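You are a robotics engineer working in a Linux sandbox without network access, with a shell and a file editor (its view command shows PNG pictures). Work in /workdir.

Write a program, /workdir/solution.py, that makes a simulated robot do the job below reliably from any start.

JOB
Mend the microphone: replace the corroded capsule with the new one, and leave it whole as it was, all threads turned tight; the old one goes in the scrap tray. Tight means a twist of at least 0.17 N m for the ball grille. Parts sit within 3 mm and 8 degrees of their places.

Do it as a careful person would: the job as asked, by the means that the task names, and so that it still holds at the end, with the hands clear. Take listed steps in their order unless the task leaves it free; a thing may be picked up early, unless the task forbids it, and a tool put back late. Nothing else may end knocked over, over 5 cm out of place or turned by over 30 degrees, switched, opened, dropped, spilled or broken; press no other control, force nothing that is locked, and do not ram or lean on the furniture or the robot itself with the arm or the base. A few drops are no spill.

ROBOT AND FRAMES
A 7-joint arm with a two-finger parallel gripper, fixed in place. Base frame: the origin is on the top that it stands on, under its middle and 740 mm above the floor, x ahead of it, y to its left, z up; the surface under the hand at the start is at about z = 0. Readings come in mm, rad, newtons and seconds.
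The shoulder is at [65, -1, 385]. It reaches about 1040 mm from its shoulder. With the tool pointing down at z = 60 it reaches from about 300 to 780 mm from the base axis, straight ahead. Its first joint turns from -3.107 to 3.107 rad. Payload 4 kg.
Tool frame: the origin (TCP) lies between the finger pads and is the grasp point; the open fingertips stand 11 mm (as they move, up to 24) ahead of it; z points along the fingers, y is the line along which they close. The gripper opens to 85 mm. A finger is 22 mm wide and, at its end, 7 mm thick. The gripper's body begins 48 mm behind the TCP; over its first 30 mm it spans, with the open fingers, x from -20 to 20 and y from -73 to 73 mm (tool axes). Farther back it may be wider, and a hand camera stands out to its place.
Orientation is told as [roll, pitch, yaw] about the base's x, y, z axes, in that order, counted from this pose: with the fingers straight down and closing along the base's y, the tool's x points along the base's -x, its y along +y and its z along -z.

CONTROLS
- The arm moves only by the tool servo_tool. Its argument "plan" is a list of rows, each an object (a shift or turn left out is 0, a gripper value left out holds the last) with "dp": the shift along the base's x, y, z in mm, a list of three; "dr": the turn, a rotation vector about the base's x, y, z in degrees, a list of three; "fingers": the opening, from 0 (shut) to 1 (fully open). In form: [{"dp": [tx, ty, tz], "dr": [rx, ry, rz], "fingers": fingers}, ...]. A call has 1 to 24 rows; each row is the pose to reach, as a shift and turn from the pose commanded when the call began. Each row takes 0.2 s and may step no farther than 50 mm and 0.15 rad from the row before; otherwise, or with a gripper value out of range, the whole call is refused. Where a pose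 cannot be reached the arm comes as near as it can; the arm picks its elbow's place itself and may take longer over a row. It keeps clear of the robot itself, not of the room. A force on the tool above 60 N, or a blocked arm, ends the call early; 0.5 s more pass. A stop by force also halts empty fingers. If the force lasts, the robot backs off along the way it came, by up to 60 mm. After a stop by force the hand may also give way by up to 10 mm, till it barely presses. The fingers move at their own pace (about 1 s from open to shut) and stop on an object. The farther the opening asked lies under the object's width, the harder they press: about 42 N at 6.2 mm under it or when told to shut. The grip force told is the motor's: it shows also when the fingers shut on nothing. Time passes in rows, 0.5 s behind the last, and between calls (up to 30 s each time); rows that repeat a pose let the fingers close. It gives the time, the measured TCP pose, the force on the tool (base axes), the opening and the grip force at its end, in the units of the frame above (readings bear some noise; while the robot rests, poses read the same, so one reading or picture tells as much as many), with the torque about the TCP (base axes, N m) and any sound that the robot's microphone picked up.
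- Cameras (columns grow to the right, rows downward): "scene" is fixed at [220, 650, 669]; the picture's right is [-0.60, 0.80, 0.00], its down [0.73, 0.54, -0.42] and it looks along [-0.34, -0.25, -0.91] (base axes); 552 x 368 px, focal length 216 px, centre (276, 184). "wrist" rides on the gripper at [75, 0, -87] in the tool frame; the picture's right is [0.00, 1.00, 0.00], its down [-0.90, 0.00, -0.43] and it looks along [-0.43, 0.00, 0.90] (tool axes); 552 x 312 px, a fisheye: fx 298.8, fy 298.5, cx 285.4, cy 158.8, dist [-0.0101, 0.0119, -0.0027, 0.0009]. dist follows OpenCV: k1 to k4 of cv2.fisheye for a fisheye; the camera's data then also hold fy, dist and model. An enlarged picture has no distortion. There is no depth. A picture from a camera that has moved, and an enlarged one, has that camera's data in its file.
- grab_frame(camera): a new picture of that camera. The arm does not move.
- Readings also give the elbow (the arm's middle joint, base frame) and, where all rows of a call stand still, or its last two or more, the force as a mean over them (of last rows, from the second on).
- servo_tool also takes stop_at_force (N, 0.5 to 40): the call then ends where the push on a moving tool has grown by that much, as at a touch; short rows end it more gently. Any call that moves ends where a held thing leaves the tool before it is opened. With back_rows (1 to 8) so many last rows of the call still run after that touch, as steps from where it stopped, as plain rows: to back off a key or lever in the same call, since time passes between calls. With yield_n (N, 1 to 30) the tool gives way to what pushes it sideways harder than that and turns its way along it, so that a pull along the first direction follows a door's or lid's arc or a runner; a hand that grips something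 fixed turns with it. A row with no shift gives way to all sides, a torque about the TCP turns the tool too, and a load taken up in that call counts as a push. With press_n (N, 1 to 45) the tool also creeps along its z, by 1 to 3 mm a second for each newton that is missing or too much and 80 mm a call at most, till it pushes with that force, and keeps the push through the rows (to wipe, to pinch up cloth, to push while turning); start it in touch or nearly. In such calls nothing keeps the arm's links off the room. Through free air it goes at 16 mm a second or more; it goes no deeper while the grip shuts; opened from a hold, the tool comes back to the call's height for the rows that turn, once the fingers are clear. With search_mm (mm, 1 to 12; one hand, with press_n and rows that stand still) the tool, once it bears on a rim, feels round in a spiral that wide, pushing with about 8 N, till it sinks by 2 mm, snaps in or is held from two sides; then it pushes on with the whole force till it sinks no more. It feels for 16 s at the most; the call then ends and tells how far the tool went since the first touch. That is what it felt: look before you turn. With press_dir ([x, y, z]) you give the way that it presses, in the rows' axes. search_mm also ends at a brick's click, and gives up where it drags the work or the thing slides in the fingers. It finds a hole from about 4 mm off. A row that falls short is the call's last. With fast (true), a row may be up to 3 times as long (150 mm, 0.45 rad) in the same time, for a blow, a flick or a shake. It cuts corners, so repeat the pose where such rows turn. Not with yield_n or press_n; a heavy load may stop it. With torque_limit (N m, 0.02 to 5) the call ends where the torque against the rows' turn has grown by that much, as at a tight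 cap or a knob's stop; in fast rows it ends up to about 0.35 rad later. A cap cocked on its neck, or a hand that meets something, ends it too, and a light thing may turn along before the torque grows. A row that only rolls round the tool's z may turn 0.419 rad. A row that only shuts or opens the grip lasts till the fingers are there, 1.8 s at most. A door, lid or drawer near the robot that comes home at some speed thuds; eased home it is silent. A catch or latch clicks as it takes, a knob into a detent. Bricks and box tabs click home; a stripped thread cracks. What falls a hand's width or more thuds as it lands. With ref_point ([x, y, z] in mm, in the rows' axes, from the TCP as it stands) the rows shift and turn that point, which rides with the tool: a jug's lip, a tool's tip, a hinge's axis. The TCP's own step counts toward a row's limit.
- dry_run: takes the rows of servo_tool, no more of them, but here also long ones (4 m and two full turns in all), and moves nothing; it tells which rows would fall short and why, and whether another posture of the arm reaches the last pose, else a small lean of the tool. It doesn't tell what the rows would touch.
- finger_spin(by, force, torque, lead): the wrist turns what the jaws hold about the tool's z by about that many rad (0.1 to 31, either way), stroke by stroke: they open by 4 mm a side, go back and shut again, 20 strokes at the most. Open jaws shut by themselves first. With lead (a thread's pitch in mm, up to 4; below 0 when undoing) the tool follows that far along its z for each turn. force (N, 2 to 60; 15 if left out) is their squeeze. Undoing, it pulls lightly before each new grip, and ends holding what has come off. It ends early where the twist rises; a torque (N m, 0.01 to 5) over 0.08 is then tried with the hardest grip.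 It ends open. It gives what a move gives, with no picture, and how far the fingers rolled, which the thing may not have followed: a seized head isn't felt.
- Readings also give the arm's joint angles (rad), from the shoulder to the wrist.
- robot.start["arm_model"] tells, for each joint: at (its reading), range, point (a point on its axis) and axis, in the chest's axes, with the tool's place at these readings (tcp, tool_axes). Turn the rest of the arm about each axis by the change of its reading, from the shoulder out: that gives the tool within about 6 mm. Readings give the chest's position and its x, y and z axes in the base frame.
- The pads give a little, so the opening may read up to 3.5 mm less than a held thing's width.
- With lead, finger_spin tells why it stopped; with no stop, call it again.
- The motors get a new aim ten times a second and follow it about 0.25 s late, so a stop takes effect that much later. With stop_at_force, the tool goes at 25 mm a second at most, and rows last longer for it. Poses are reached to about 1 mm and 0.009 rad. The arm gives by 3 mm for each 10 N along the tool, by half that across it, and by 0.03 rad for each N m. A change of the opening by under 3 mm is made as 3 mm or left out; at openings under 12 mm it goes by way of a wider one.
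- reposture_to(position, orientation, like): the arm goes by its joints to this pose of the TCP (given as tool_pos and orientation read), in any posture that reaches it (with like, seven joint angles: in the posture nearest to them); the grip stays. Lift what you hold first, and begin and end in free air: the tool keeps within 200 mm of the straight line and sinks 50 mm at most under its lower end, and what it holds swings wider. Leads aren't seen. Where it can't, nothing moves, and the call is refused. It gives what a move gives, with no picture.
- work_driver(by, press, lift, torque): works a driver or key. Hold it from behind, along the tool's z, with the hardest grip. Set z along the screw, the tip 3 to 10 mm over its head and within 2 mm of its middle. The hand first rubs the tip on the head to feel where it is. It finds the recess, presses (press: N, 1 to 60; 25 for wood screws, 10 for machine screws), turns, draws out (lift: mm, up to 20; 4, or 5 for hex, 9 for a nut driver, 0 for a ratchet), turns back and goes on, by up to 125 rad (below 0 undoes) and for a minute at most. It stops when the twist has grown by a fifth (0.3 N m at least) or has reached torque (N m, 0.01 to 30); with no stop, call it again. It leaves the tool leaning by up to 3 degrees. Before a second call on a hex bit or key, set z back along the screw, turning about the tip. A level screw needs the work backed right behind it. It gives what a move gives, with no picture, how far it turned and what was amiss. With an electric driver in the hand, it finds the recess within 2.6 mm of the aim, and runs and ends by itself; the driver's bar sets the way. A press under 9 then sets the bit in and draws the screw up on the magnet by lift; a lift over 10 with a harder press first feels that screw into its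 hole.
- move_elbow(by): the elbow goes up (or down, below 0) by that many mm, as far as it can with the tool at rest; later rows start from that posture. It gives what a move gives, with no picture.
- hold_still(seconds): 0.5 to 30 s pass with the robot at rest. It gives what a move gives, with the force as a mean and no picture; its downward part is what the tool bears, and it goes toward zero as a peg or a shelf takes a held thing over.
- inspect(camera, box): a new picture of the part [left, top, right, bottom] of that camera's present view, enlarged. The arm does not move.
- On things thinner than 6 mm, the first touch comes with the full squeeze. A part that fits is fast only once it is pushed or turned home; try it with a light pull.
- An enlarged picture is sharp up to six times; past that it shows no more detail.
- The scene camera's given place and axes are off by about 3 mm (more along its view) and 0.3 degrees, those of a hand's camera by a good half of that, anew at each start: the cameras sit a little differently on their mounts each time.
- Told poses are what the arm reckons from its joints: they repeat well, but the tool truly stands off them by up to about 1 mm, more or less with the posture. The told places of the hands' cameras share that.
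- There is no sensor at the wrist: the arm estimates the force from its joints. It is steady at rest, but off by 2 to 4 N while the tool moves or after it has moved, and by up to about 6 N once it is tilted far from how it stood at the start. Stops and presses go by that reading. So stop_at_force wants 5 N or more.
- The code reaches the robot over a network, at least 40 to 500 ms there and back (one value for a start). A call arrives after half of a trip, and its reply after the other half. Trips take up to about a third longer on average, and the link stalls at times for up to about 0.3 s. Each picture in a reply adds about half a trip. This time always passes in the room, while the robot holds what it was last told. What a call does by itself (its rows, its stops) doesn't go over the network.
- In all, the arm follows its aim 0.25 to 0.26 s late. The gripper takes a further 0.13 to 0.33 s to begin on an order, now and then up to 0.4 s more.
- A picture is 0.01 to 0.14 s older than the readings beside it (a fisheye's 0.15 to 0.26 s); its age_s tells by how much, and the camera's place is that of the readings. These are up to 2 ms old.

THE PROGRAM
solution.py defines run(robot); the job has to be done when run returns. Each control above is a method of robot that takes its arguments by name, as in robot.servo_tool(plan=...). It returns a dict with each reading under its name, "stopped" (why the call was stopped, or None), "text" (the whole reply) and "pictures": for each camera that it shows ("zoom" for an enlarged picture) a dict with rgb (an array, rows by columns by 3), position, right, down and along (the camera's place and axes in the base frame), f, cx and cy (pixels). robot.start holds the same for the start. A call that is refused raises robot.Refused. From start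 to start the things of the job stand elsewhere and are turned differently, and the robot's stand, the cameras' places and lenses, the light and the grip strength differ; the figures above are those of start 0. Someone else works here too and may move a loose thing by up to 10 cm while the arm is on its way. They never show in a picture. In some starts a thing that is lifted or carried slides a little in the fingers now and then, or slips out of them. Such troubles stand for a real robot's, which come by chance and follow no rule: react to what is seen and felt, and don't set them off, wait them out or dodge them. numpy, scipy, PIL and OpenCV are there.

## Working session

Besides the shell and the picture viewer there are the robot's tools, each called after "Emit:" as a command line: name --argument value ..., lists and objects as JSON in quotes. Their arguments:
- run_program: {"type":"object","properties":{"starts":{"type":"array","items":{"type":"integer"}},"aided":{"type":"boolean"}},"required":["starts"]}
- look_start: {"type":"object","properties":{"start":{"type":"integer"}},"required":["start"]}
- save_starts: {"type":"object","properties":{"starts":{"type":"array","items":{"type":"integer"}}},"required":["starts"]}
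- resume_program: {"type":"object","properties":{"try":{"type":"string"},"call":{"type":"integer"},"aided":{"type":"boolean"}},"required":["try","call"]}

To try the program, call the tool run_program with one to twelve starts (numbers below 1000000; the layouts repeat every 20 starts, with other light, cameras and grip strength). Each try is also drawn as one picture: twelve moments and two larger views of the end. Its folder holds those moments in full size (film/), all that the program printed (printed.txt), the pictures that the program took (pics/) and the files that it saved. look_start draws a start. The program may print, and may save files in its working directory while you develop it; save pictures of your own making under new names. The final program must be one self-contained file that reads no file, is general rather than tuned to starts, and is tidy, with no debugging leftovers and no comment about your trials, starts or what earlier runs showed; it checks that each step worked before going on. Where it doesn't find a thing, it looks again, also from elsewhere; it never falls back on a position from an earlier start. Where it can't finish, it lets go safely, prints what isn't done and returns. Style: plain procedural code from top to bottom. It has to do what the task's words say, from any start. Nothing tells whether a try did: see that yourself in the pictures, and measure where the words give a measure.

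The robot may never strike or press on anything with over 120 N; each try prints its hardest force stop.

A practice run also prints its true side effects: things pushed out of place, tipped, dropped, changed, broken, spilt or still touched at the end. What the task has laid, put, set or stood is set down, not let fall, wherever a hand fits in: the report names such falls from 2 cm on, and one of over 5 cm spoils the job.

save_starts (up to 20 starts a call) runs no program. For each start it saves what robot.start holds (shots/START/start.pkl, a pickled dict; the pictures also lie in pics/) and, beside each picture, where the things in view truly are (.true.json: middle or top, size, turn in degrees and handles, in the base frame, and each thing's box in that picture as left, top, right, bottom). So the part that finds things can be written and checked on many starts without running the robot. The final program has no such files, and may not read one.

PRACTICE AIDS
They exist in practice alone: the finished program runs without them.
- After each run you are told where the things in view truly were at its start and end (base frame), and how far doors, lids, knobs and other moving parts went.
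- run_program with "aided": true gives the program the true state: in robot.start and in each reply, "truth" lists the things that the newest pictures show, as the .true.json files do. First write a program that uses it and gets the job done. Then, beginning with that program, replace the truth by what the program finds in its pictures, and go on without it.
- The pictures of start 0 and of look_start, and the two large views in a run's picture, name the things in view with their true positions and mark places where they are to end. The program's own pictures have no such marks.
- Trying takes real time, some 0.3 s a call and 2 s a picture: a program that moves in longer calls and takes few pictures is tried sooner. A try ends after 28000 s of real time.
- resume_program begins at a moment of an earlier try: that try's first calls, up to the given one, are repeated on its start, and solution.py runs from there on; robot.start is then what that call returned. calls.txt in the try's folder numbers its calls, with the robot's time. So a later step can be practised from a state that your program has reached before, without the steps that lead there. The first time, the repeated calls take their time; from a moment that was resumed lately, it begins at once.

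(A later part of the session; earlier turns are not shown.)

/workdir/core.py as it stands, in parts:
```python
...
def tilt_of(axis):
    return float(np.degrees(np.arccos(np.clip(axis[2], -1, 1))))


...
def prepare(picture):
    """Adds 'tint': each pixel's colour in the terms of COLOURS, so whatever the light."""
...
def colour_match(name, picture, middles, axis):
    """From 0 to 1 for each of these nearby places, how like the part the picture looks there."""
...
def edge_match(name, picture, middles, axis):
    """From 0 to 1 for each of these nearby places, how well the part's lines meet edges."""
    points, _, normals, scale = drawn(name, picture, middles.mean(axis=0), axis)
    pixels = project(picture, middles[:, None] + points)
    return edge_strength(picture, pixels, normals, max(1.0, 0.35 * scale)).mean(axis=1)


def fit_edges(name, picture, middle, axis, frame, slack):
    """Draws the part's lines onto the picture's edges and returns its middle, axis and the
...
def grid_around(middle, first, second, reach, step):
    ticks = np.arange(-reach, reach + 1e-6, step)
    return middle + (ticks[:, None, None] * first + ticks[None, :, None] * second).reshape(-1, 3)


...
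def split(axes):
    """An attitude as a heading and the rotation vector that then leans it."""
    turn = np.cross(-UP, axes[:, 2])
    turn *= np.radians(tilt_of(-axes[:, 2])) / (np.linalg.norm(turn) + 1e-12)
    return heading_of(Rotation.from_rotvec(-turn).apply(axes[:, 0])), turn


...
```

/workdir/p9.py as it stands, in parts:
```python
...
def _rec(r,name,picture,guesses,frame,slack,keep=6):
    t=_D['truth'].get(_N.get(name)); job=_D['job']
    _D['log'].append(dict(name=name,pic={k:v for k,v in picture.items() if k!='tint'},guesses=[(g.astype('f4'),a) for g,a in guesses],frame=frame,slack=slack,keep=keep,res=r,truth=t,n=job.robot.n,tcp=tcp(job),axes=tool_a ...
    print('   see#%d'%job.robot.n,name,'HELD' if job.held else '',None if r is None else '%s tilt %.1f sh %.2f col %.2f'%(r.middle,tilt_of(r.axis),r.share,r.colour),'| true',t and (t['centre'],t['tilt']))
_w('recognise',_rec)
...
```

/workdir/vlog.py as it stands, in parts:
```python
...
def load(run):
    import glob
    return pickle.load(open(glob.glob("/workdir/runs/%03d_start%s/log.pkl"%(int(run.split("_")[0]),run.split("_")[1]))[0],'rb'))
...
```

Emit:
run_program --starts '[0]' --aided true

```text
start 0: the program ran to its end; ended at 19 s after 24 calls; force stops 0; side effects: none; picture: runs/023_start0/film.png
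truly, at the start (base frame, mm): new capsule middle [223.0, 393.0, 12.0], turned -44.0 degrees; ball grille middle [100.0, 570.0, 145.0], turned -90.0 degrees; scrap tray top [191.0, 823.0, 4.0], turned -87.0 degrees
truly, at the end (base frame, mm): new capsule middle [223.0, 393.0, 12.0], turned -44.0 degrees; ball grille middle [100.0, 570.0, 145.0], turned -90.0 degrees; scrap tray top [191.0, 823.0, 4.0], turned -87.0 degrees; scrap tray middle [191.0, 823.0, 11.0], turned -87.0 degrees; leaflet middle [427.0, 701.0, 133.0], turned -94.0 degrees
{'stopped': None, '5.30 times; it has an f, cx and cy of its own': '', 'truth': [{'name': 'new capsule', 'centre': [223.0, 393.0, 12.0], 'size': [24.0, 24.0, 37.0], 'yaw': -44.0, 'tilt': 90, 'foot_top_z': [0.0, 24.0]}, {'name': 'ball grille', 'centre': [100.0, 570.0, 145.0], 'size': [52.0, 52.0, 54.0], 'yaw': -90.0, 'tilt': 0, 'foot_top_z': [118.0, 172.0]}, {'name': 'scrap tray', 'top': [191.0, 823.0, 4.0], 'size': [100.0, 75.0], 'yaw': -87.0}, {'name': 'scrap tray', 'centre': [191.0, 823.0, 11.0], 'size': [110.0, 85.0, 22.0], 'yaw': -87.0, 'tilt': 0, 'foot_top_z': [0.0, 22.0]}, {'name': 'leaflet', 'centre': [427.0, 701.0, 133.0], 'size': [420.0, 193.0, 265.0], 'yaw': -94.0, 'tilt': 0, 'foot_top_z': [0.0, 265.0]}]} [137.5 624.6 276.4] [-0.216 -0.373 -0.902] [ 0.868 -0.497 -0.003] 472.6 325.4 1584.0
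  inspect {'stopped': None, '5.30 times; it has an f, cx and cy of its own': '', 'truth': [{'name': 'new capsule', 'centre': [223.0, 393.0, 12.0], 'size': [24.0, 24.0, 37.0], 'yaw': -44.0, 'tilt': 90, 'foot_top_z': [0.0, 24.0]}, {'name': 'ball grille', 'centre': [100.0, 570.0, 145.0], 'size': [52.0, 52.0, 54.0], 'yaw': -90.0, 'tilt': 0, 'foot_top_z': [118.0, 172.0]}, {'name': 'scrap tray', 'top': [191.0, 823.0, 4.0], 'size': [100.0, 75.0], 'yaw': -87.0}, {'name': 'scrap tray', 'centre': [191.0, 823.0, 11.0], 'size': [110.0, 85.0, 22.0], 'yaw': -87.0, 'tilt': 0, 'foot_top_z': [0.0, 22.0]}, {'name': 'leaflet', 'centre': [427.0, 701.0, 133.0], 'size': [420.0, 193.0, 265.0], 'yaw': -94.0, 'tilt': 0, 'foot_top_z': [0.0, 265.0]}]} [137.5 624.6 276.5] [-0.216 -0.373 -0.902] [ 0.868 -0.497 -0.003] 472.6 325.4 1584.0
  grab {'stopped': None, 'taken': '', 'truth': [{'name': 'new capsule', 'centre': [223.0, 393.0, 12.0], 'size': [24.0, 24.0, 37.0], 'yaw': -44.0, 'tilt': 90, 'foot_top_z': [0.0, 24.0]}, {'name': 'ball grille', 'centre': [100.0, 570.0, 145.0], 'size': [52.0, 52.0, 54.0], 'yaw': -90.0, 'tilt': 0, 'foot_top_z': [118.0, 172.0]}, {'name': 'scrap tray', 'top': [191.0, 823.0, 4.0], 'size': [100.0, 75.0], 'yaw': -87.0}, {'name': 'scrap tray', 'centre': [191.0, 823.0, 11.0], 'size': [110.0, 85.0, 22.0], 'yaw': -87.0, 'tilt': 0, 'foot_top_z': [0.0, 22.0]}, {'name': 'leaflet', 'centre': [427.0, 701.0, 133.0], 'size': [420.0, 193.0, 265.0], 'yaw': -94.0, 'tilt': 0, 'foot_top_z': [0.0, 265.0]}]} [137.5 624.6 276.6] [-0.216 -0.373 -0.902] [ 0.868 -0.497 -0.003]
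  still [99.8, 560.2, 189.7] [-0.004, 0.0, -2.093] 17.8
  still [99.8, 560.2, 189.7] [-0.004, 0.0, -2.093] 18.9
```

```bash
cd /workdir && python3 - <<'E'
import re
for l in open('runs/023_start0/printed.txt'):
    l=re.sub(r"\{'stopped.*\}\]\}","",l); print(l.rstrip()[:260])
E
```

```text
dict_keys(['stopped', 'text', 'clock', 'tool_pos', 'orientation', 'force', 'wrist_torque', 'gripper_width', 'grip_force', 'joint angles', 'elbow', 'chest position', 'chest axes', 'truth', 'pictures', 'arm_model'])
moved [59.8, 560.1, 299.9] [0.0, 0.002, -1.572]
  inspect  [ 59.9 634.5 387. ] [-0.    -0.431 -0.903] [ 1.  0. -0.] 472.6 325.4 1584.0
  inspect  [ 59.9 634.4 386.8] [ 0.    -0.431 -0.902] [ 1.     0.001 -0.   ] 472.6 325.4 1584.0
  grab  [ 59.9 634.4 386.7] [ 0.    -0.431 -0.902] [ 1.     0.001 -0.   ]
  still [59.9, 559.9, 299.7] [0.0, 0.0, -1.571] 4.8
  still [59.9, 559.9, 299.6] [0.0, 0.0, -1.571] 5.9
moved [60.1, 559.5, 200.0] [0.003, -0.001, -1.047]
  inspect  [ 22.4 624.1 287.6] [ 0.218 -0.373 -0.902] [0.865 0.501 0.003] 472.6 325.4 1584.0
  inspect  [ 22.6 624.2 287.9] [ 0.218 -0.372 -0.902] [0.866 0.5   0.003] 472.6 325.4 1584.0
  grab  [ 22.6 624.2 288. ] [ 0.218 -0.372 -0.902] [0.866 0.5   0.003]
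  still [60.3, 559.8, 200.5] [0.003, 0.0, -1.049] 9.1
  still [60.3, 559.8, 200.5] [0.003, 0.0, -1.049] 10.2
moved [100.1, 560.0, 200.2] [-0.004, 0.0, -2.095]
  inspect  [137.4 624.3 287.4] [-0.217 -0.373 -0.902] [ 0.867 -0.498 -0.003] 472.6 325.4 1584.0
  inspect  [137.4 624.3 287.4] [-0.217 -0.373 -0.902] [ 0.868 -0.497 -0.003] 472.6 325.4 1584.0
  grab  [137.3 624.3 287.5] [-0.216 -0.373 -0.902] [ 0.868 -0.497 -0.003]
  still [100.1, 560.0, 200.3] [-0.004, 0.0, -2.093] 14.2
  still [100.1, 560.0, 200.3] [-0.004, 0.0, -2.093] 15.2
moved [99.9, 560.2, 189.5] [-0.004, 0.0, -2.093]
  inspect  [137.5 624.6 276.4] [-0.216 -0.373 -0.902] [ 0.868 -0.497 -0.003] 472.6 325.4 1584.0
  inspect  [137.5 624.6 276.5] [-0.216 -0.373 -0.902] [ 0.868 -0.497 -0.003] 472.6 325.4 1584.0
  grab  [137.5 624.6 276.6] [-0.216 -0.373 -0.902] [ 0.868 -0.497 -0.003]
  still [99.8, 560.2, 189.7] [-0.004, 0.0, -2.093] 17.8
  still [99.8, 560.2, 189.7] [-0.004, 0.0, -2.093] 18.9
```

```bash
cd /workdir && cat > /tmp/held.py <<'E'
import sys; sys.path.insert(0,'/workdir')
from vlog import *
from core import *
np.set_printoptions(precision=1,suppress=True,linewidth=200,floatmode='fixed')
def est(name,pic,middle,axis,axes):
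    middles=grid_around(middle,0.5*axes[:,0],axes[:,2],10.0,0.8)
    off=(middles-middle)@axes
    score=edge_match(name,pic,middles,axis)+0.5*colour_match(name,pic,middles,axis)-0.012*abs(off[:,0])-0.002*abs(off[:,2])
    mid=middles[score.argmax()]
    mid,ax,sh=fit_edges(name,pic,mid,axis,axes,np.array((2,1,3,.05,.05 if name=='grille' else 5,.05)))
    return mid,ax,sh,colour_match(name,pic,mid[None],ax)[0]
def cam(p): return np.array([p[k] for k in ('right','down','along')]).T
for run in sys.argv[1:]:
    L=load(run); print(run); last=None
    H=[e for e in L if e.get('kind')=='held']
    lp=np.mean([e['axes'].T@(e['pic']['position']-e['tcp']) for e in H],0); la=Rotation.from_matrix([e['axes'].T@cam(e['pic']) for e in H]).mean().as_matrix()
    for e in H:
        p=prepare(dict(e['pic'])); n=e['name']; axes=cam(p)@la.T; tc=p['position']-axes@lp
        if n=='filter': p['right']=p['right']*min(1,e['w']/32.2)
        first=e['hid']!=last
        if first: last=e['hid']; m0=e['axes'].T@(e['res'].middle-e['tcp']); a0=e['axes'].T@e['res'].axis
        mid,ax,sh,col=est(n,p,tc+axes@m0,axes@a0,axes)
        t=e['truth']; d=axes.T@(mid-tc)-m0; an=np.degrees(np.cross(a0,axes.T@ax)[1])
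        if first: d0=d; an0=an
        print('%s #%3d %-11s w%.1f'%('*' if first else ' ',e['n'],n,e['w']),'a0',a0[[0,2]],d if first else d-d0,'turn %.1f'%(an if first else an-an0),'sh %.2f col %.2f'%(sh,col),'true-m0',t and axes.T@(np.array(t['centre'])-tc)-m0,'tilt %.0f'%tilt_of(axes@a0),t and t['tilt'])
E
time python3 /tmp/held.py 17_0 17_2 22_3 22_4 22_5
```

```text
17_0
* # 29 grille      w51.1 a0 [-0.0 -1.0] [-1.0 -0.4 -0.3] turn 0.0 sh 0.87 col 0.65 true-m0 [-1.7  0.3 -0.7] tilt 0 1
  # 35 grille      w51.1 a0 [-0.0 -1.0] [-0.2 -0.0  0.2] turn -0.0 sh 0.75 col 0.77 true-m0 [-0.1 -0.4 -0.0] tilt 0 1
* # 51 filter      w32.5 a0 [ 0.0 -1.0] [-0.4 -0.3  0.2] turn 0.6 sh 1.00 col 0.76 true-m0 [ 0.5 -1.1  0.4] tilt 1 0
  # 57 filter      w32.5 a0 [ 0.0 -1.0] [ 0.1 -0.1 -0.1] turn -0.6 sh 1.00 col 0.81 true-m0 [ 0.4 -0.3  0.2] tilt 0 0
* # 78 old capsule w23.4 a0 [ 0.0 -1.0] [-0.3 -0.3  1.2] turn -0.5 sh 0.77 col 0.62 true-m0 [ 0.9 -0.8  0.3] tilt 0 7
  # 84 old capsule w23.4 a0 [ 0.0 -1.0] [-0.5  0.0  0.3] turn -1.2 sh 0.82 col 0.60 true-m0 [ 1.4 -0.3  0.5] tilt 30 23
* #103 new capsule w23.4 a0 [ 1.0 -0.0] [-0.8 -0.3 -0.1] turn 0.2 sh 0.86 col 0.69 true-m0 [-0.9  0.8  0.1] tilt 90 90
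  #109 new capsule w23.4 a0 [ 1.0 -0.0] [-0.1  0.0  0.1] turn 0.0 sh 0.89 col 0.65 true-m0 [-1.8 -1.3 -0.2] tilt 90 90
* #122 new capsule w23.4 a0 [-0.7 -0.7] [ 0.2 -0.5  0.6] turn -0.6 sh 0.87 col 0.64 true-m0 [0.9 1.6 1.1] tilt 90 90
  #128 new capsule w23.4 a0 [-0.7 -0.7] [-0.0  0.1  0.0] turn -0.0 sh 0.92 col 0.50 true-m0 [-0.4 -1.8  0.8] tilt 0 1
* #143 new capsule w23.4 a0 [ 0.0 -1.0] [ 0.8 -0.4 -0.3] turn -0.1 sh 0.94 col 0.65 true-m0 [ 1.9 -0.7 -0.6] tilt 0 1
  #148 new capsule w23.4 a0 [ 0.0 -1.0] [ 0.0 -0.0 -0.1] turn -0.1 sh 0.92 col 0.68 true-m0 [ 1.7 -0.9 -0.7] tilt 0 0
  #150 new capsule w23.4 a0 [ 0.0 -1.0] [ 0.1 -0.0 -0.1] turn 0.0 sh 0.89 col 0.69 true-m0 [ 2.0 -0.2 -0.1] tilt 0 1
  #156 new capsule w23.4 a0 [ 0.0 -1.0] [ 0.2 -0.1 -0.2] turn 0.1 sh 0.87 col 0.58 true-m0 [ 2.0  0.0 -0.5] tilt 0 0
* #186 filter      w29.7 a0 [-0.0 -1.0] [ 0.4 -0.3  0.9] turn -0.3 sh 0.99 col 0.81 true-m0 [ 2.1 -0.2  0.4] tilt 0 0
  #189 filter      w29.7 a0 [-0.0 -1.0] [-0.1 -0.0  0.4] turn 0.1 sh 0.95 col 0.79 true-m0 [ 1.7 -1.1  0.2] tilt 1 0
  #193 filter      w29.7 a0 [-0.0 -1.0] [-0.2 -0.0  0.5] turn 0.6 sh 0.99 col 0.76 true-m0 [ 1.6 -0.4  1.2] tilt 0 0
  #195 filter      w29.7 a0 [-0.0 -1.0] [-0.1 -0.0  0.5] turn 0.6 sh 0.95 col 0.74 true-m0 [ 1.8 -0.8  1.0] tilt 0 0
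  #201 filter      w32.5 a0 [-0.0 -1.0] [ 0.0  0.0 -1.5] turn 1.2 sh 1.00 col 0.78 true-m0 [ 1.8 -0.7 -0.6] tilt 1 0
* #217 grille      w51.1 a0 [-0.0 -1.0] [-0.1 -0.2  1.3] turn 0.0 sh 0.84 col 0.77 true-m0 [1.2 0.2 0.1] tilt 0 0
  #222 grille      w51.1 a0 [-0.0 -1.0] [ 0.7 -0.1 -1.4] turn 0.0 sh 0.86 col 0.76 true-m0 [ 1.6 -0.9  0.2] tilt 0 0
  #224 grille      w51.1 a0 [-0.0 -1.0] [ 0.7 -0.1 -1.3] turn 0.0 sh 0.87 col 0.72 true-m0 [ 2.1 -0.2 -0.4] tilt 0 0
  #227 grille      w51.1 a0 [-0.0 -1.0] [ 0.7 -0.1 -1.3] turn -0.0 sh 0.88 col 0.77 true-m0 [1.6 0.0 0.0] tilt 0 0
17_2
* # 33 grille      w50.0 a0 [-0.0 -1.0] [ 0.7 -0.0  0.4] turn 0.0 sh 0.90 col 0.69 true-m0 [ 1.9 -0.9  0.0] tilt 0 0
  # 40 grille      w50.0 a0 [-0.0 -1.0] [ 0.1 -0.2 -0.0] turn -0.0 sh 0.86 col 0.75 true-m0 [ 0.2 -0.3 -0.9] tilt 1 1
* # 53 filter      w32.1 a0 [ 0.0 -1.0] [ 0.1 -0.2  0.3] turn -0.7 sh 1.00 col 0.71 true-m0 [-1.2  0.6 -0.1] tilt 0 0
  # 59 filter      w32.1 a0 [ 0.0 -1.0] [-0.2 -0.0  0.2] turn 0.5 sh 1.00 col 0.76 true-m0 [-1.3  0.7  0.0] tilt 1 0
* # 85 old capsule w23.9 a0 [-0.0 -1.0] [-0.1 -0.2  0.2] turn -0.0 sh 0.95 col 0.59 true-m0 [-1.5 -0.2 -0.2] tilt 0 0
  # 90 old capsule w23.9 a0 [-0.0 -1.0] [-0.1 -0.1  0.0] turn -0.4 sh 0.93 col 0.41 true-m0 [-1.1 -0.2 -0.2] tilt 0 0
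* #122 new capsule w23.7 a0 [-0.7 -0.7] [ 1.8 -0.3  1.4] turn -0.6 sh 0.90 col 0.68 true-m0 [1.9 0.3 1.1] tilt 90 90
  #129 new capsule w23.7 a0 [-0.7 -0.7] [-0.2  0.0  0.4] turn 0.1 sh 0.88 col 0.61 true-m0 [ 0.8 -1.1  0.9] tilt 0 0
* #144 new capsule w23.7 a0 [-0.0 -1.0] [ 0.1 -0.2  0.4] turn -0.2 sh 0.95 col 0.61 true-m0 [-1.5 -0.0 -0.8] tilt 0 0
  #150 new capsule w23.7 a0 [-0.0 -1.0] [ 0.0  0.0 -0.0] turn -0.0 sh 0.96 col 0.63 true-m0 [-1.0 -0.3  0.3] tilt 0 0
  #152 new capsule w23.7 a0 [-0.0 -1.0] [-0.0  0.0  0.1] turn 0.1 sh 0.95 col 0.61 true-m0 [-1.1  0.3 -0.3] tilt 0 0
  #155 new capsule w23.7 a0 [-0.0 -1.0] [0.0 0.0 0.0] turn 0.1 sh 0.93 col 0.52 true-m0 [-0.7  0.6 -0.3] tilt 0 0
* #181 filter      w29.3 a0 [ 0.0 -1.0] [-0.2 -0.3  0.8] turn -0.4 sh 1.00 col 0.76 true-m0 [-1.2 -0.0 -0.0] tilt 0 0
  #186 filter      w29.3 a0 [ 0.0 -1.0] [-0.0  0.0  0.1] turn 0.1 sh 1.00 col 0.70 true-m0 [-1.0  0.5 -0.2] tilt 0 0
  #188 filter      w29.3 a0 [ 0.0 -1.0] [ 0.1  0.0 -0.1] turn -0.3 sh 1.00 col 0.66 true-m0 [-1.9  0.3  0.1] tilt 1 0
  #194 filter      w31.2 a0 [ 0.0 -1.0] [ 0.8  0.0 -3.4] turn 0.5 sh 0.97 col 0.66 true-m0 [-1.7 -0.4 -2.5] tilt 0 1
  #199 filter      w32.1 a0 [ 0.0 -1.0] [ 0.1  0.1 -2.7] turn 0.4 sh 0.98 col 0.69 true-m0 [-1.2  0.6 -2.7] tilt 0 1
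  #201 filter      w32.1 a0 [ 0.0 -1.0] [-0.0  0.1 -2.6] turn 0.9 sh 0.98 col 0.67 true-m0 [-1.6  0.4 -2.8] tilt 1 1
  #207 filter      w32.1 a0 [ 0.0 -1.0] [ 0.2  0.1 -2.9] turn 1.0 sh 0.97 col 0.71 true-m0 [-0.8 -0.2 -2.5] tilt 0 0
* #236 grille      w51.7 a0 [-0.0 -1.0] [-0.1 -0.2  0.5] turn 0.0 sh 0.94 col 0.74 true-m0 [-0.9 -0.1 -0.3] tilt 0 0
  #241 grille      w51.7 a0 [-0.0 -1.0] [-0.1 -0.1  0.0] turn 0.0 sh 0.94 col 0.75 true-m0 [-0.7  0.3  0.1] tilt 0 0
  #243 grille      w51.7 a0 [-0.0 -1.0] [-0.0 -0.0  0.0] turn 0.0 sh 0.95 col 0.71 true-m0 [-1.0  0.6  0.1] tilt 0 0
  #247 grille      w51.7 a0 [-0.0 -1.0] [-0.0 -0.0  0.1] turn 0.0 sh 0.94 col 0.76 true-m0 [-1.0 -0.0  0.5] tilt 0 0
22_3
* # 29 grille      w51.3 a0 [ 0.0 -1.0] [ 0.6  0.4 -1.3] turn -0.0 sh 0.87 col 0.67 true-m0 [ 0.2  2.0 -1.8] tilt 1 1
  # 35 grille      w51.3 a0 [ 0.0 -1.0] [-0.1 -0.1  0.1] turn 0.0 sh 0.72 col 0.77 true-m0 [ 0.2 -1.1 -2.0] tilt 0 1
* # 51 filter      w32.4 a0 [-0.0 -1.0] [-0.0  0.5  0.6] turn -0.4 sh 0.98 col 0.77 true-m0 [-0.3 -0.8 -0.2] tilt 0 1
  # 57 filter      w32.1 a0 [-0.0 -1.0] [-0.1 -0.1  1.5] turn -0.2 sh 0.95 col 0.79 true-m0 [-0.8 -1.3  1.4] tilt 0 1
* # 78 old capsule w24.0 a0 [ 0.0 -1.0] [ 3.1 -0.0 -1.6] turn -0.2 sh 0.73 col 0.58 true-m0 [-1.5 -1.4 -0.5] tilt 0 9
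  # 83 old capsule w24.0 a0 [ 0.0 -1.0] [-4.8  0.5  4.2] turn -3.7 sh 0.81 col 0.47 true-m0 [-1.5 -1.3  0.3] tilt 0 9
* # 99 new capsule w23.7 a0 [-1.0 -0.0] [0.4 0.4 0.2] turn -0.2 sh 0.83 col 0.63 true-m0 [-0.5 -1.2 -0.4] tilt 90 90
  #105 new capsule w23.7 a0 [-1.0 -0.0] [-0.1 -0.0  0.1] turn -0.1 sh 0.85 col 0.66 true-m0 [ 1.2 -0.0 -0.4] tilt 90 90
* #120 new capsule w24.0 a0 [-0.7 -0.7] [1.4 0.4 1.4] turn -0.7 sh 0.86 col 0.68 true-m0 [ 1.9 -0.2  1.7] tilt 90 90
  #126 new capsule w24.0 a0 [-0.7 -0.7] [-0.1  0.0  0.1] turn -0.1 sh 0.89 col 0.55 true-m0 [-0.3  0.9  1.7] tilt 0 0
* #138 new capsule w23.7 a0 [ 0.0 -1.0] [0.1 0.6 0.3] turn -0.1 sh 0.95 col 0.62 true-m0 [-0.8 -0.5 -0.6] tilt 0 1
  #143 new capsule w23.7 a0 [ 0.0 -1.0] [ 0.0 -0.0 -0.0] turn -0.0 sh 0.94 col 0.66 true-m0 [-1.2 -1.0  0.1] tilt 0 1
  #145 new capsule w23.7 a0 [ 0.0 -1.0] [ 0.0 -0.0 -0.0] turn 0.1 sh 0.94 col 0.65 true-m0 [-0.4 -1.5 -0.1] tilt 0 1
  #149 new capsule w23.7 a0 [ 0.0 -1.0] [ 0.1 -0.0 -0.0] turn 0.2 sh 0.89 col 0.55 true-m0 [-0.9 -0.4 -0.1] tilt 0 0
* #178 filter      w30.9 a0 [-0.0 -1.0] [0.3 0.4 0.5] turn 2.1 sh 0.99 col 0.80 true-m0 [-0.1 -0.5 -0.0] tilt 0 0
  #183 filter      w31.2 a0 [-0.0 -1.0] [-0.1  0.0  0.3] turn -0.7 sh 0.99 col 0.76 true-m0 [-0.4 -0.6 -0.1] tilt 0 0
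  #185 filter      w31.2 a0 [-0.0 -1.0] [-0.1  0.0  0.2] turn -0.7 sh 0.97 col 0.74 true-m0 [-0.3 -0.5 -0.2] tilt 0 0
  #191 filter      w31.5 a0 [-0.0 -1.0] [ 0.5  0.0 -1.0] turn -0.1 sh 0.99 col 0.78 true-m0 [ 0.0 -1.5 -0.6] tilt 0 0
* #207 grille      w51.3 a0 [-0.0 -1.0] [0.0 0.3 0.4] turn 0.0 sh 0.83 col 0.77 true-m0 [-0.6 -1.3 -0.0] tilt 0 0
  #212 grille      w51.3 a0 [-0.0 -1.0] [ 0.0  0.1 -0.1] turn -0.0 sh 0.86 col 0.75 true-m0 [-0.0 -1.5 -0.1] tilt 0 0
  #214 grille      w51.3 a0 [-0.0 -1.0] [ 0.0  0.1 -0.0] turn -0.0 sh 0.85 col 0.73 true-m0 [-0.2 -0.7 -0.4] tilt 0 0
  #217 grille      w51.3 a0 [-0.0 -1.0] [0.3 0.0 0.7] turn -0.0 sh 0.86 col 0.77 true-m0 [ 0.1 -1.1  0.4] tilt 1 0
22_4
* # 33 grille      w50.0 a0 [ 0.0 -1.0] [ 0.6  0.1 -0.8] turn 0.0 sh 0.87 col 0.68 true-m0 [ 1.4  0.5 -1.9] tilt 0 0
  # 39 grille      w50.0 a0 [ 0.0 -1.0] [-0.3 -0.2  0.3] turn -0.0 sh 0.91 col 0.74 true-m0 [-0.2 -1.3 -1.5] tilt 0 0
* # 55 filter      w32.1 a0 [ 0.0 -1.0] [-0.7  0.1  0.7] turn -0.6 sh 0.97 col 0.71 true-m0 [-2.3 -0.1 -0.2] tilt 0 1
  # 61 filter      w32.1 a0 [ 0.0 -1.0] [-0.1 -0.0  0.1] turn 0.2 sh 0.98 col 0.76 true-m0 [-2.9 -0.1 -0.3] tilt 0 1
* # 86 old capsule w23.5 a0 [ 0.0 -1.0] [-0.4  0.2  1.2] turn -0.7 sh 0.94 col 0.62 true-m0 [-1.8 -0.9  0.7] tilt 0 1
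  # 91 old capsule w23.5 a0 [ 0.0 -1.0] [-0.9 -0.1  3.0] turn -0.2 sh 0.91 col 0.49 true-m0 [-3.2 -0.6  3.4] tilt 15 14
* #105 new capsule w23.5 a0 [-1.0 -0.0] [0.5 0.2 0.9] turn 0.1 sh 0.90 col 0.61 true-m0 [-0.6 -1.1 -0.0] tilt 90 90
  #111 new capsule w23.5 a0 [-1.0 -0.0] [-0.1 -0.0  0.1] turn -0.1 sh 0.84 col 0.68 true-m0 [ 0.6 -1.6 -0.3] tilt 90 90
* #123 new capsule w23.5 a0 [-0.7 -0.7] [ 0.2 -0.1  1.8] turn -0.5 sh 0.96 col 0.64 true-m0 [ 0.9 -0.8  0.7] tilt 90 90
  #129 new capsule w23.5 a0 [-0.7 -0.7] [-0.2  0.1  0.4] turn 0.2 sh 0.88 col 0.59 true-m0 [-0.7  0.6  0.9] tilt 0 1
* #144 new capsule w24.0 a0 [-0.0 -1.0] [-0.4 -0.0  0.7] turn 0.1 sh 0.88 col 0.60 true-m0 [-1.5 -0.2 -0.4] tilt 0 0
  #150 new capsule w24.0 a0 [-0.0 -1.0] [-0.1  0.1  0.2] turn -0.0 sh 0.94 col 0.62 true-m0 [-1.8 -0.7  0.4] tilt 0 1
  #152 new capsule w24.0 a0 [-0.0 -1.0] [-0.1  0.1  0.2] turn 0.1 sh 0.95 col 0.63 true-m0 [-2.3 -0.6  0.1] tilt 1 1
  #155 new capsule w24.0 a0 [-0.0 -1.0] [-0.0  0.0  0.1] turn 0.1 sh 0.91 col 0.53 true-m0 [-1.5 -0.6 -0.4] tilt 0 0
* #181 filter      w28.9 a0 [ 0.0 -1.0] [-0.0  0.1  0.6] turn -1.1 sh 1.00 col 0.76 true-m0 [-2.2 -0.9 -0.2] tilt 0 0
  #187 filter      w28.9 a0 [ 0.0 -1.0] [-0.1  0.0  0.1] turn -0.4 sh 1.00 col 0.71 true-m0 [-2.1 -0.5 -0.1] tilt 0 0
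  #189 filter      w28.9 a0 [ 0.0 -1.0] [-0.1  0.0  0.1] turn -0.3 sh 1.00 col 0.66 true-m0 [-1.6 -0.6  0.1] tilt 0 0
  #195 filter      w30.8 a0 [ 0.0 -1.0] [ 0.4 -0.0 -5.5] turn 2.3 sh 0.81 col 0.64 true-m0 [-2.9 -0.5 -4.6] tilt 1 3
  #200 filter      w32.1 a0 [ 0.0 -1.0] [-1.4 -0.0 -3.9] turn 2.9 sh 0.97 col 0.72 true-m0 [-3.0 -0.0 -4.9] tilt 0 3
  #202 filter      w32.1 a0 [ 0.0 -1.0] [-1.3 -0.0 -4.0] turn 2.8 sh 0.95 col 0.67 true-m0 [-2.7 -0.5 -4.5] tilt 0 3
  #208 filter      w31.6 a0 [ 0.0 -1.0] [ 0.2 -0.0 -5.5] turn 1.5 sh 0.93 col 0.65 true-m0 [-2.5 -0.9 -4.1] tilt 0 3
  #213 filter      w31.6 a0 [ 0.0 -1.0] [-0.3 -0.0 -5.1] turn 1.4 sh 0.90 col 0.73 true-m0 [-2.7 -0.7 -4.4] tilt 1 2
  #215 filter      w31.6 a0 [ 0.0 -1.0] [ 0.0 -0.0 -5.4] turn 1.7 sh 0.87 col 0.68 true-m0 [-3.0 -0.2 -4.9] tilt 1 3
  #221 filter      w31.6 a0 [ 0.0 -1.0] [-0.3 -0.0 -5.4] turn 1.7 sh 1.00 col 0.71 true-m0 [-2.7 -1.1 -5.2] tilt 0 2
* #237 grille      w50.0 a0 [ 0.0 -1.0] [-0.5 -0.2  1.2] turn 0.0 sh 0.81 col 0.74 true-m0 [-1.4 -0.2  0.1] tilt 0 0
  #242 grille      w49.7 a0 [ 0.0 -1.0] [ 0.9  0.2 -6.1] turn -0.0 sh 0.89 col 0.71 true-m0 [-0.9 -0.1 -5.4] tilt 0 0
  #244 grille      w49.7 a0 [ 0.0 -1.0] [ 0.9  0.3 -6.0] turn -0.0 sh 0.86 col 0.69 true-m0 [-0.5 -0.3 -5.7] tilt 0 0
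  #247 grille      w49.7 a0 [ 0.0 -1.0] [ 1.4  0.2 -6.3] turn -0.0 sh 0.91 col 0.70 true-m0 [-1.2 -0.7 -5.4] tilt 0 3
22_5
* # 29 grille      w50.4 a0 [-0.0 -1.0] [-0.2  0.5  1.5] turn 0.0 sh 0.89 col 0.67 true-m0 [-0.4  2.6  0.7] tilt 0 0
  # 36 grille      w50.4 a0 [-0.0 -1.0] [-0.0  0.1 -0.0] turn -0.0 sh 0.87 col 0.77 true-m0 [ 0.0 -0.6  1.2] tilt 1 1
* # 52 filter      w31.9 a0 [ 0.0 -1.0] [-0.1  0.5  0.5] turn 0.4 sh 0.97 col 0.74 true-m0 [-0.6 -0.6 -0.1] tilt 0 0
  # 58 filter      w31.9 a0 [ 0.0 -1.0] [-0.2  0.1  0.2] turn 0.4 sh 0.99 col 0.81 true-m0 [ 0.0 -1.3 -0.3] tilt 0 1
* # 84 old capsule w23.5 a0 [ 0.0 -1.0] [ 1.0  0.3 -1.1] turn -3.4 sh 0.90 col 0.60 true-m0 [-1.1 -0.6 -0.0] tilt 0 5
  # 89 old capsule w23.5 a0 [ 0.0 -1.0] [-2.0  0.3  2.6] turn 3.6 sh 0.81 col 0.44 true-m0 [-1.2 -0.7  0.1] tilt 1 5
* #108 new capsule w24.0 a0 [ 0.9 -0.3] [-0.6  0.6  0.7] turn 0.1 sh 0.98 col 0.70 true-m0 [-2.6 -0.7  1.1] tilt 90 90
  #114 new capsule w24.0 a0 [ 0.9 -0.3] [-0.3  0.0  0.4] turn -0.1 sh 0.97 col 0.70 true-m0 [-0.2 -0.8 -0.1] tilt 90 90
* #126 new capsule w23.5 a0 [ 0.7 -0.7] [-0.4 -0.0  3.2] turn 1.9 sh 0.77 col 0.68 true-m0 [-0.8 -0.2  0.2] tilt 90 90
  #132 new capsule w23.5 a0 [ 0.7 -0.7] [ 0.3  0.7 -2.4] turn -1.8 sh 0.95 col 0.79 true-m0 [-0.1  0.2  1.6] tilt 0 0
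* #147 new capsule w24.0 a0 [ 0.0 -1.0] [0.0 0.7 0.4] turn -0.1 sh 0.94 col 0.64 true-m0 [-0.8 -1.3 -0.5] tilt 0 1
  #152 new capsule w24.0 a0 [ 0.0 -1.0] [ 0.1 -0.0 -0.1] turn -0.0 sh 0.95 col 0.65 true-m0 [-0.6 -1.4 -0.3] tilt 1 1
  #154 new capsule w24.0 a0 [ 0.0 -1.0] [ 0.1  0.0 -0.1] turn 0.0 sh 0.95 col 0.63 true-m0 [-0.2 -1.2 -0.0] tilt 1 1
  #158 new capsule w24.0 a0 [ 0.0 -1.0] [ 0.1  0.0 -0.1] turn 0.1 sh 0.90 col 0.55 true-m0 [-0.5 -1.3 -0.4] tilt 0 1
* #184 filter      w30.7 a0 [-0.0 -1.0] [0.0 0.6 0.7] turn 0.1 sh 1.00 col 0.82 true-m0 [ 0.2 -0.6 -0.0] tilt 0 0
  #189 filter      w30.7 a0 [-0.0 -1.0] [-0.1  0.0  0.8] turn 1.1 sh 1.00 col 0.75 true-m0 [-0.3 -0.3  0.3] tilt 0 0
  #191 filter      w30.7 a0 [-0.0 -1.0] [-0.2  0.0  1.1] turn 0.9 sh 0.98 col 0.73 true-m0 [ 0.3 -1.0  1.2] tilt 0 1
  #194 filter      w30.7 a0 [-0.0 -1.0] [ 0.9 -0.0  0.6] turn 1.4 sh 1.00 col 0.78 true-m0 [ 0.6 -1.1 -0.3] tilt 0 0
* #210 grille      w49.9 a0 [-0.0 -1.0] [0.5 0.5 0.6] turn 0.0 sh 0.93 col 0.74 true-m0 [ 0.8 -0.8 -0.1] tilt 0 0
  #215 grille      w49.9 a0 [-0.0 -1.0] [ 0.1  0.1 -0.1] turn -0.0 sh 0.93 col 0.72 true-m0 [ 1.1 -0.8 -0.4] tilt 0 0
  #217 grille      w49.9 a0 [-0.0 -1.0] [-0.0  0.1  0.0] turn -0.0 sh 0.93 col 0.71 true-m0 [ 1.1 -1.2 -0.5] tilt 0 0
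  #220 grille      w49.9 a0 [-0.0 -1.0] [-0.1  0.0  0.1] turn 0.0 sh 0.94 col 0.74 true-m0 [ 0.8 -0.7  0.1] tilt 0 0
real	0m13.202s
user	0m12.538s
sys	0m0.447s
```

```bash
cd /workdir && cat runs/022_start9/printed.txt | cut -c1-220 | head -20; ls shots; python3 - <<'E'
import pickle,numpy as np
np.set_printoptions(precision=2,suppress=True,linewidth=200)
import glob
for f in sorted(glob.glob('/workdir/shots/*/start.pkl')):
    s=pickle.load(open(f,'rb')); print(f.split('/')[-2],s['tool_pos'],s['orientation'],s['joint angles'],s['elbow'])
E
```

```text
#0 t0 find_microphone [] q [ 2.59  0.41  0.68  1.35 -0.25  1.47  1.22]
Setback: the arm cannot get there.
#4 t7 regroup [] q [ 2.53  0.84  1.59  1.43 -0.85  1.68  2.43]
#7 t10 find_microphone [] q [ 2.54  0.9   1.55  1.53 -0.91  1.59  2.48]
Setback: the arm cannot get there.
#11 t14 regroup [] q [ 2.53  0.9   1.55  1.53 -0.91  1.59  2.48]
#14 t17 find_microphone [] q [ 2.54  0.91  1.55  1.53 -0.9   1.58  2.48]
Setback: the arm cannot get there.
#18 t21 regroup [] q [ 2.53  0.9   1.55  1.52 -0.9   1.58  2.49]
#21 t24 find_microphone [] q [ 2.53  0.9   1.55  1.52 -0.9   1.58  2.49]
Setback: the arm cannot get there.
#25 t28 regroup [] q [ 2.53  0.9   1.55  1.52 -0.9   1.58  2.49]
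#28 t31 find_microphone [] q [ 2.53  0.9   1.55  1.53 -0.9   1.58  2.49]
Setback: the arm cannot get there.
#32 t35 regroup [] q [ 2.53  0.9   1.55  1.53 -0.9   1.58  2.49]
#35 t38 find_microphone [] q [ 2.53  0.92  1.58  1.53 -0.92  1.61  2.51]
Setback: the arm cannot get there.
Stopped: all attempts failed. Not done: find the microphone, unscrew the grille, take off the pop filter, put the old capsule in the tray, fit the new capsule, put the pop filter back, screw the grille tight.
#39 t42 regroup [] q [ 2.53  0.92  1.58  1.53 -0.92  1.61  2.51]
cpu 4
0
1
2
3
4
5
6
7
8
9
0 [101.3, 448.1, 396.7] [0.0, -0.002, 0.0] [1.461, 0.351, -0.023, 1.457, 0.01, 1.332, 1.656] [81.1, 143.1, 780.0]
1 [542.1, 145.1, 383.9] [0.0, -0.002, -0.002] [-0.136, 0.599, -0.784, 1.274, 0.414, 1.428, 2.527] [290.0, -39.0, 735.0]
2 [451.4, 87.2, 418.4] [0.0, 0.0, 0.0] [-0.55, 0.429, -1.14, 1.536, 0.391, 1.429, 2.531] [200.1, -96.0, 769.9]
3 [332.2, 317.3, 372.5] [0.0, 0.0, -0.003] [0.815, 0.297, -0.059, 1.618, 0.017, 1.229, 2.262] [148.2, 84.9, 787.1]
4 [-92.0, 365.0, 451.0] [0.002, 0.0, 0.001] [1.253, 0.335, -0.998, 1.468, 0.283, 1.489, 0.894] [109.1, 123.9, 784.1]
5 [7.9, 459.9, 349.5] [0.0, -0.002, 0.0] [1.625, 0.415, -0.084, 1.518, 0.038, 1.208, 1.426] [55.9, 169.9, 770.0]
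6 [430.0, 332.9, 377.4] [0.0, 0.0, 0.0] [0.682, 0.475, -0.075, 1.33, 0.035, 1.337, 2.382] [211.9, 116.9, 759.0]
7 [-2.2, 375.6, 443.1] [0.002, 0.0, 0.0] [1.698, 0.168, -0.038, 1.553, 0.007, 1.419, 1.403] [56.0, 70.0, 800.0]
8 [414.0, 198.9, 410.0] [0.0, 0.0, 0.002] [0.037, 0.304, -0.637, 1.55, 0.183, 1.349, 2.452] [182.0, -1.9, 787.0]
9 [-195.6, 385.2, 428.0] [0.0, 0.0, 0.0] [2.592, 0.405, 0.682, 1.351, -0.251, 1.473, 1.216] [-81.1, 94.0, 770.1]
```

```bash
cd /workdir && cat runs/022_start5/printed.txt | cut -c1-200 | grep -v 'held#' | head -90
```

```text
#0 t0 find_microphone [] q [ 1.62  0.41 -0.08  1.52  0.04  1.21  1.43]
   see#2 grille  [150.54 520.35 142.58] tilt 0.0 sh 0.99 col 0.96 | true ([150.0, 520.0, 145.0], 0)
   see#4 grille  [150.87 519.69 141.52] tilt 0.0 sh 0.82 col 0.98 | true ([150.0, 520.0, 145.0], 0)
   see#6 grille  [152.12 520.06 141.8 ] tilt 0.0 sh 0.83 col 0.93 | true ([150.0, 520.0, 145.0], 0)
   see#8 grille  [152.11 519.27 141.43] tilt 0.0 sh 0.81 col 0.99 | true ([150.0, 520.0, 145.0], 0)
   see#10 grille  [151.42 518.65 141.76] tilt 0.0 sh 0.78 col 0.93 | true ([150.0, 520.0, 145.0], 0)
   see#12 grille  [150.77 518.76 142.48] tilt 0.0 sh 0.99 col 0.92 | true ([150.0, 520.0, 145.0], 0)
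   see#14 grille  [151.27 518.62 141.35] tilt 0.0 sh 0.92 col 0.96 | true ([150.0, 520.0, 145.0], 0)
   see#16 grille  [151.76 520.02 142.95] tilt 0.0 sh 0.94 col 0.94 | true ([150.0, 520.0, 145.0], 0)
   see#18 grille  [150.74 520.2  141.02] tilt 0.0 sh 0.93 col 0.91 | true ([150.0, 520.0, 145.0], 0)
   calib [151.26 519.41   0.  ] [ 0.44 -0.82 -2.49] [-0.01 -0.17 -0.02]
   tray [209.91 661.73   0.  ]
   cand new capsule [([231.0, 504.0, 12.0], 30, 90, 0.77), ([121.0, 519.0, 18.0], 0, 0, 0.66)]
#18 t27 remove_grille [] q [ 1.14  0.83 -0.37  1.31  0.31  1.05  2.2 ]
   see#22 grille  [151.68 519.32 145.  ] tilt 0.0 sh 0.98 col 0.98 | true ([150.0, 520.0, 145.0], 0)
   #26 t123 finger_spin  |  -12.933 [150.4, 519.9, 150.6] [0.4, 0.7, -1.0] 75.1
   #27 t160 finger_spin it has come off its thread and is still held |  -6.283 [150.2, 520.1, 157.9] [0.9, 0.3, -1.7] 50.4
#29 t162 set_down [] q [ 0.88  0.98 -1.01  1.47  0.86  1.18  2.85]
   spot [ 26. 499.   0.] 94 0
#40 t179 remove_filter [] q [ 1.53  0.9  -0.17  1.66  0.25  0.59 -0.2 ]
   see#44 filter  [151.77 520.25 143.  ] tilt 0.0 sh 1.00 col 0.98 | true ([150.0, 520.0, 143.0], 0)
#52 t194 set_down [] q [ 1.28  0.76 -0.18  1.5   0.16  0.9  -0.12]
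   spot [ 41. 619.   0.] 92 0
#62 t207 scrap_old_capsule [] q [ 1.51  1.11 -0.2   1.14  0.23  0.9  -0.14]
   see#66 old capsule  [151.31 520.03 130.5 ] tilt 0.0 sh 0.86 col 0.80 | true ([150.0, 520.0, 131.0], 0)
   #78 t226 servo_tool  | pop  [150.9, 524.0, 165.4] [1.1, -0.6, -2.2] 23.5
   TURNED -5.0
#84 t232 put_in_tray [] q [ 1.29  0.78 -0.17  1.52  0.16  0.85 -0.13]
   in tray True [212.12 664.12   0.  ]
#94 t244 fit_new_capsule [] q [ 1.3   1.1  -0.15  0.71  0.14  1.33 -0.06]
#94 t244 pick_up ['new capsule'] q [ 1.3   1.1  -0.15  0.71  0.14  1.33 -0.06]
   grip new capsule turn None bearing 71
   grip new capsule any (30, 20) bearing 71
   see#98 new capsule  [227.42 506.57  10.23] tilt 91.9 sh 0.73 col 0.90 | true ([227.0, 508.0, 12.0], 90)
   grip new capsule turn None bearing 72
   grip new capsule any (22, 20) bearing 72
   see#101 new capsule  [227.41 506.55  10.09] tilt 91.1 sh 0.85 col 0.89 | true ([227.0, 508.0, 12.0], 90)
#109 t265 set_down [] q [ 1.06  1.16 -0.08  1.16 -0.17  1.1  -0.63]
   spot [281. 439.   0.] 108 20
#118 t278 pick_up ['new capsule'] q [ 1.14  1.07 -0.21  1.33  0.44  1.09  0.35]
   grip new capsule turn (109, 45) bearing 63
   see#122 new capsule  [289.14 439.74  10.82] tilt 89.7 sh 0.97 col 0.95 | true ([287.0, 441.0, 12.0], 90)
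#127 t288 set_down [] q [ 1.32  1.45 -0.1   0.67  0.46  1.73  0.44]
   spot [281. 514.   0.] 97 -45
#136 t301 pick_up ['new capsule'] q [ 0.49  1.08 -0.48  2.06  0.58 -0.45  0.47]
   grip new capsule straight (67, 0) bearing 67
   see#140 new capsule  [282.56 514.66  17.4 ] tilt 1.1 sh 0.84 col 0.90 | true ([281.0, 516.0, 19.0], 0)
#148 t317 bring_over ['socket'] q [ 1.09  1.01 -0.12  1.42  0.16  0.72 -0.12]
   see#151 socket HELD [151.56 520.26 123.  ] tilt 0.0 sh 1.00 col 0.81 | true None
   sink over 1.0 [151.5 520.2 151.7] [0.2, 1.3, -0.5]
#159 t328 press_capsule [] q [ 1.27  0.81 -0.21  1.53  0.2   0.81 -0.16]
   #170 t341 servo_tool  | snap  [151.4, 519.6, 172.6] [-0.7, -2.9, 27.0] 0.0
   see#176 new capsule  [151.58 520.24 131.52] tilt 1.1 sh 0.81 col 0.87 | true ([150.0, 520.0, 131.0], 0)
#176 t348 fit_filter [] q [ 1.26  0.75 -0.23  1.5   0.19  0.91 -0.15]
#176 t348 pick_up ['filter'] q [ 1.26  0.75 -0.23  1.5   0.19  0.91 -0.15]
   grip filter straight (92, 0) bearing 92
   see#180 filter  [ 41.71 619.67  10.69] tilt 2.4 sh 1.00 col 0.99 | true ([40.0, 620.0, 12.0], 0)
#185 t360 bring_over ['new capsule'] q [ 1.5   1.15 -0.22  1.14  0.26  0.89 -0.16]
   see#188 new capsule HELD [151.39 519.55 130.5 ] tilt 0.0 sh 0.93 col 0.76 | true ([150.0, 520.0, 131.0], 0)
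   sink over -0.4 [150.7 518.7 156.9] [-2.4, 1.1, 0.1]
   see#199 filter  [151.34 519.56 142.28] tilt 1.6 sh 0.98 col 0.99 | true ([150.0, 520.0, 143.0], 0)
#199 t375 fit_grille [] q [ 1.26  0.73 -0.23  1.49  0.19  0.94 -0.15]
#199 t375 pick_up ['grille'] q [ 1.26  0.73 -0.23  1.49  0.19  0.94 -0.15]
   grip grille straight (94, 0) bearing 94
   see#203 grille  [ 26.14 499.47  26.54] tilt 0.6 sh 0.91 col 0.93 | true ([25.0, 500.0, 27.0], 0)
#211 t393 bring_over ['filter'] q [ 1.51  0.95 -0.21  1.66  0.32  0.56 -0.26]
   see#214 filter HELD [151.33 519.71 143.  ] tilt 0.0 sh 0.99 col 0.97 | true ([150.0, 520.0, 143.0], 0)
   sink over 2.8 [150.3 518.8 149.5] [0.4, 0.1, -0.5]
#220 t404 screw_on [] q [ 1.26  0.81 -0.22  1.54  0.22  0.81 -0.17]
   #221 t471 finger_spin  |  15.882 [150.5, 519.5, 148.3] [-0.1, 0.4, 0.0] 73.7
   #222 t500 finger_spin the twist at the wrist rose to the torque asked for |  2.513 [151.0, 519.2, 148.2] [0.4, -0.1, -0.8] 73.9
   twist [0.6  0.11]
   see#231 grille  [151.32 519.68 144.93] tilt 0.4 sh 0.96 col 0.98 | true ([150.0, 520.0, 145.0], 0)
The grille holds a twist of 0.60 N m.
The microphone is mended.
#231 t513 regroup [] q [ 1.25  0.73 -0.24  1.49  0.2   0.95 -0.15]
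cpu 22
```

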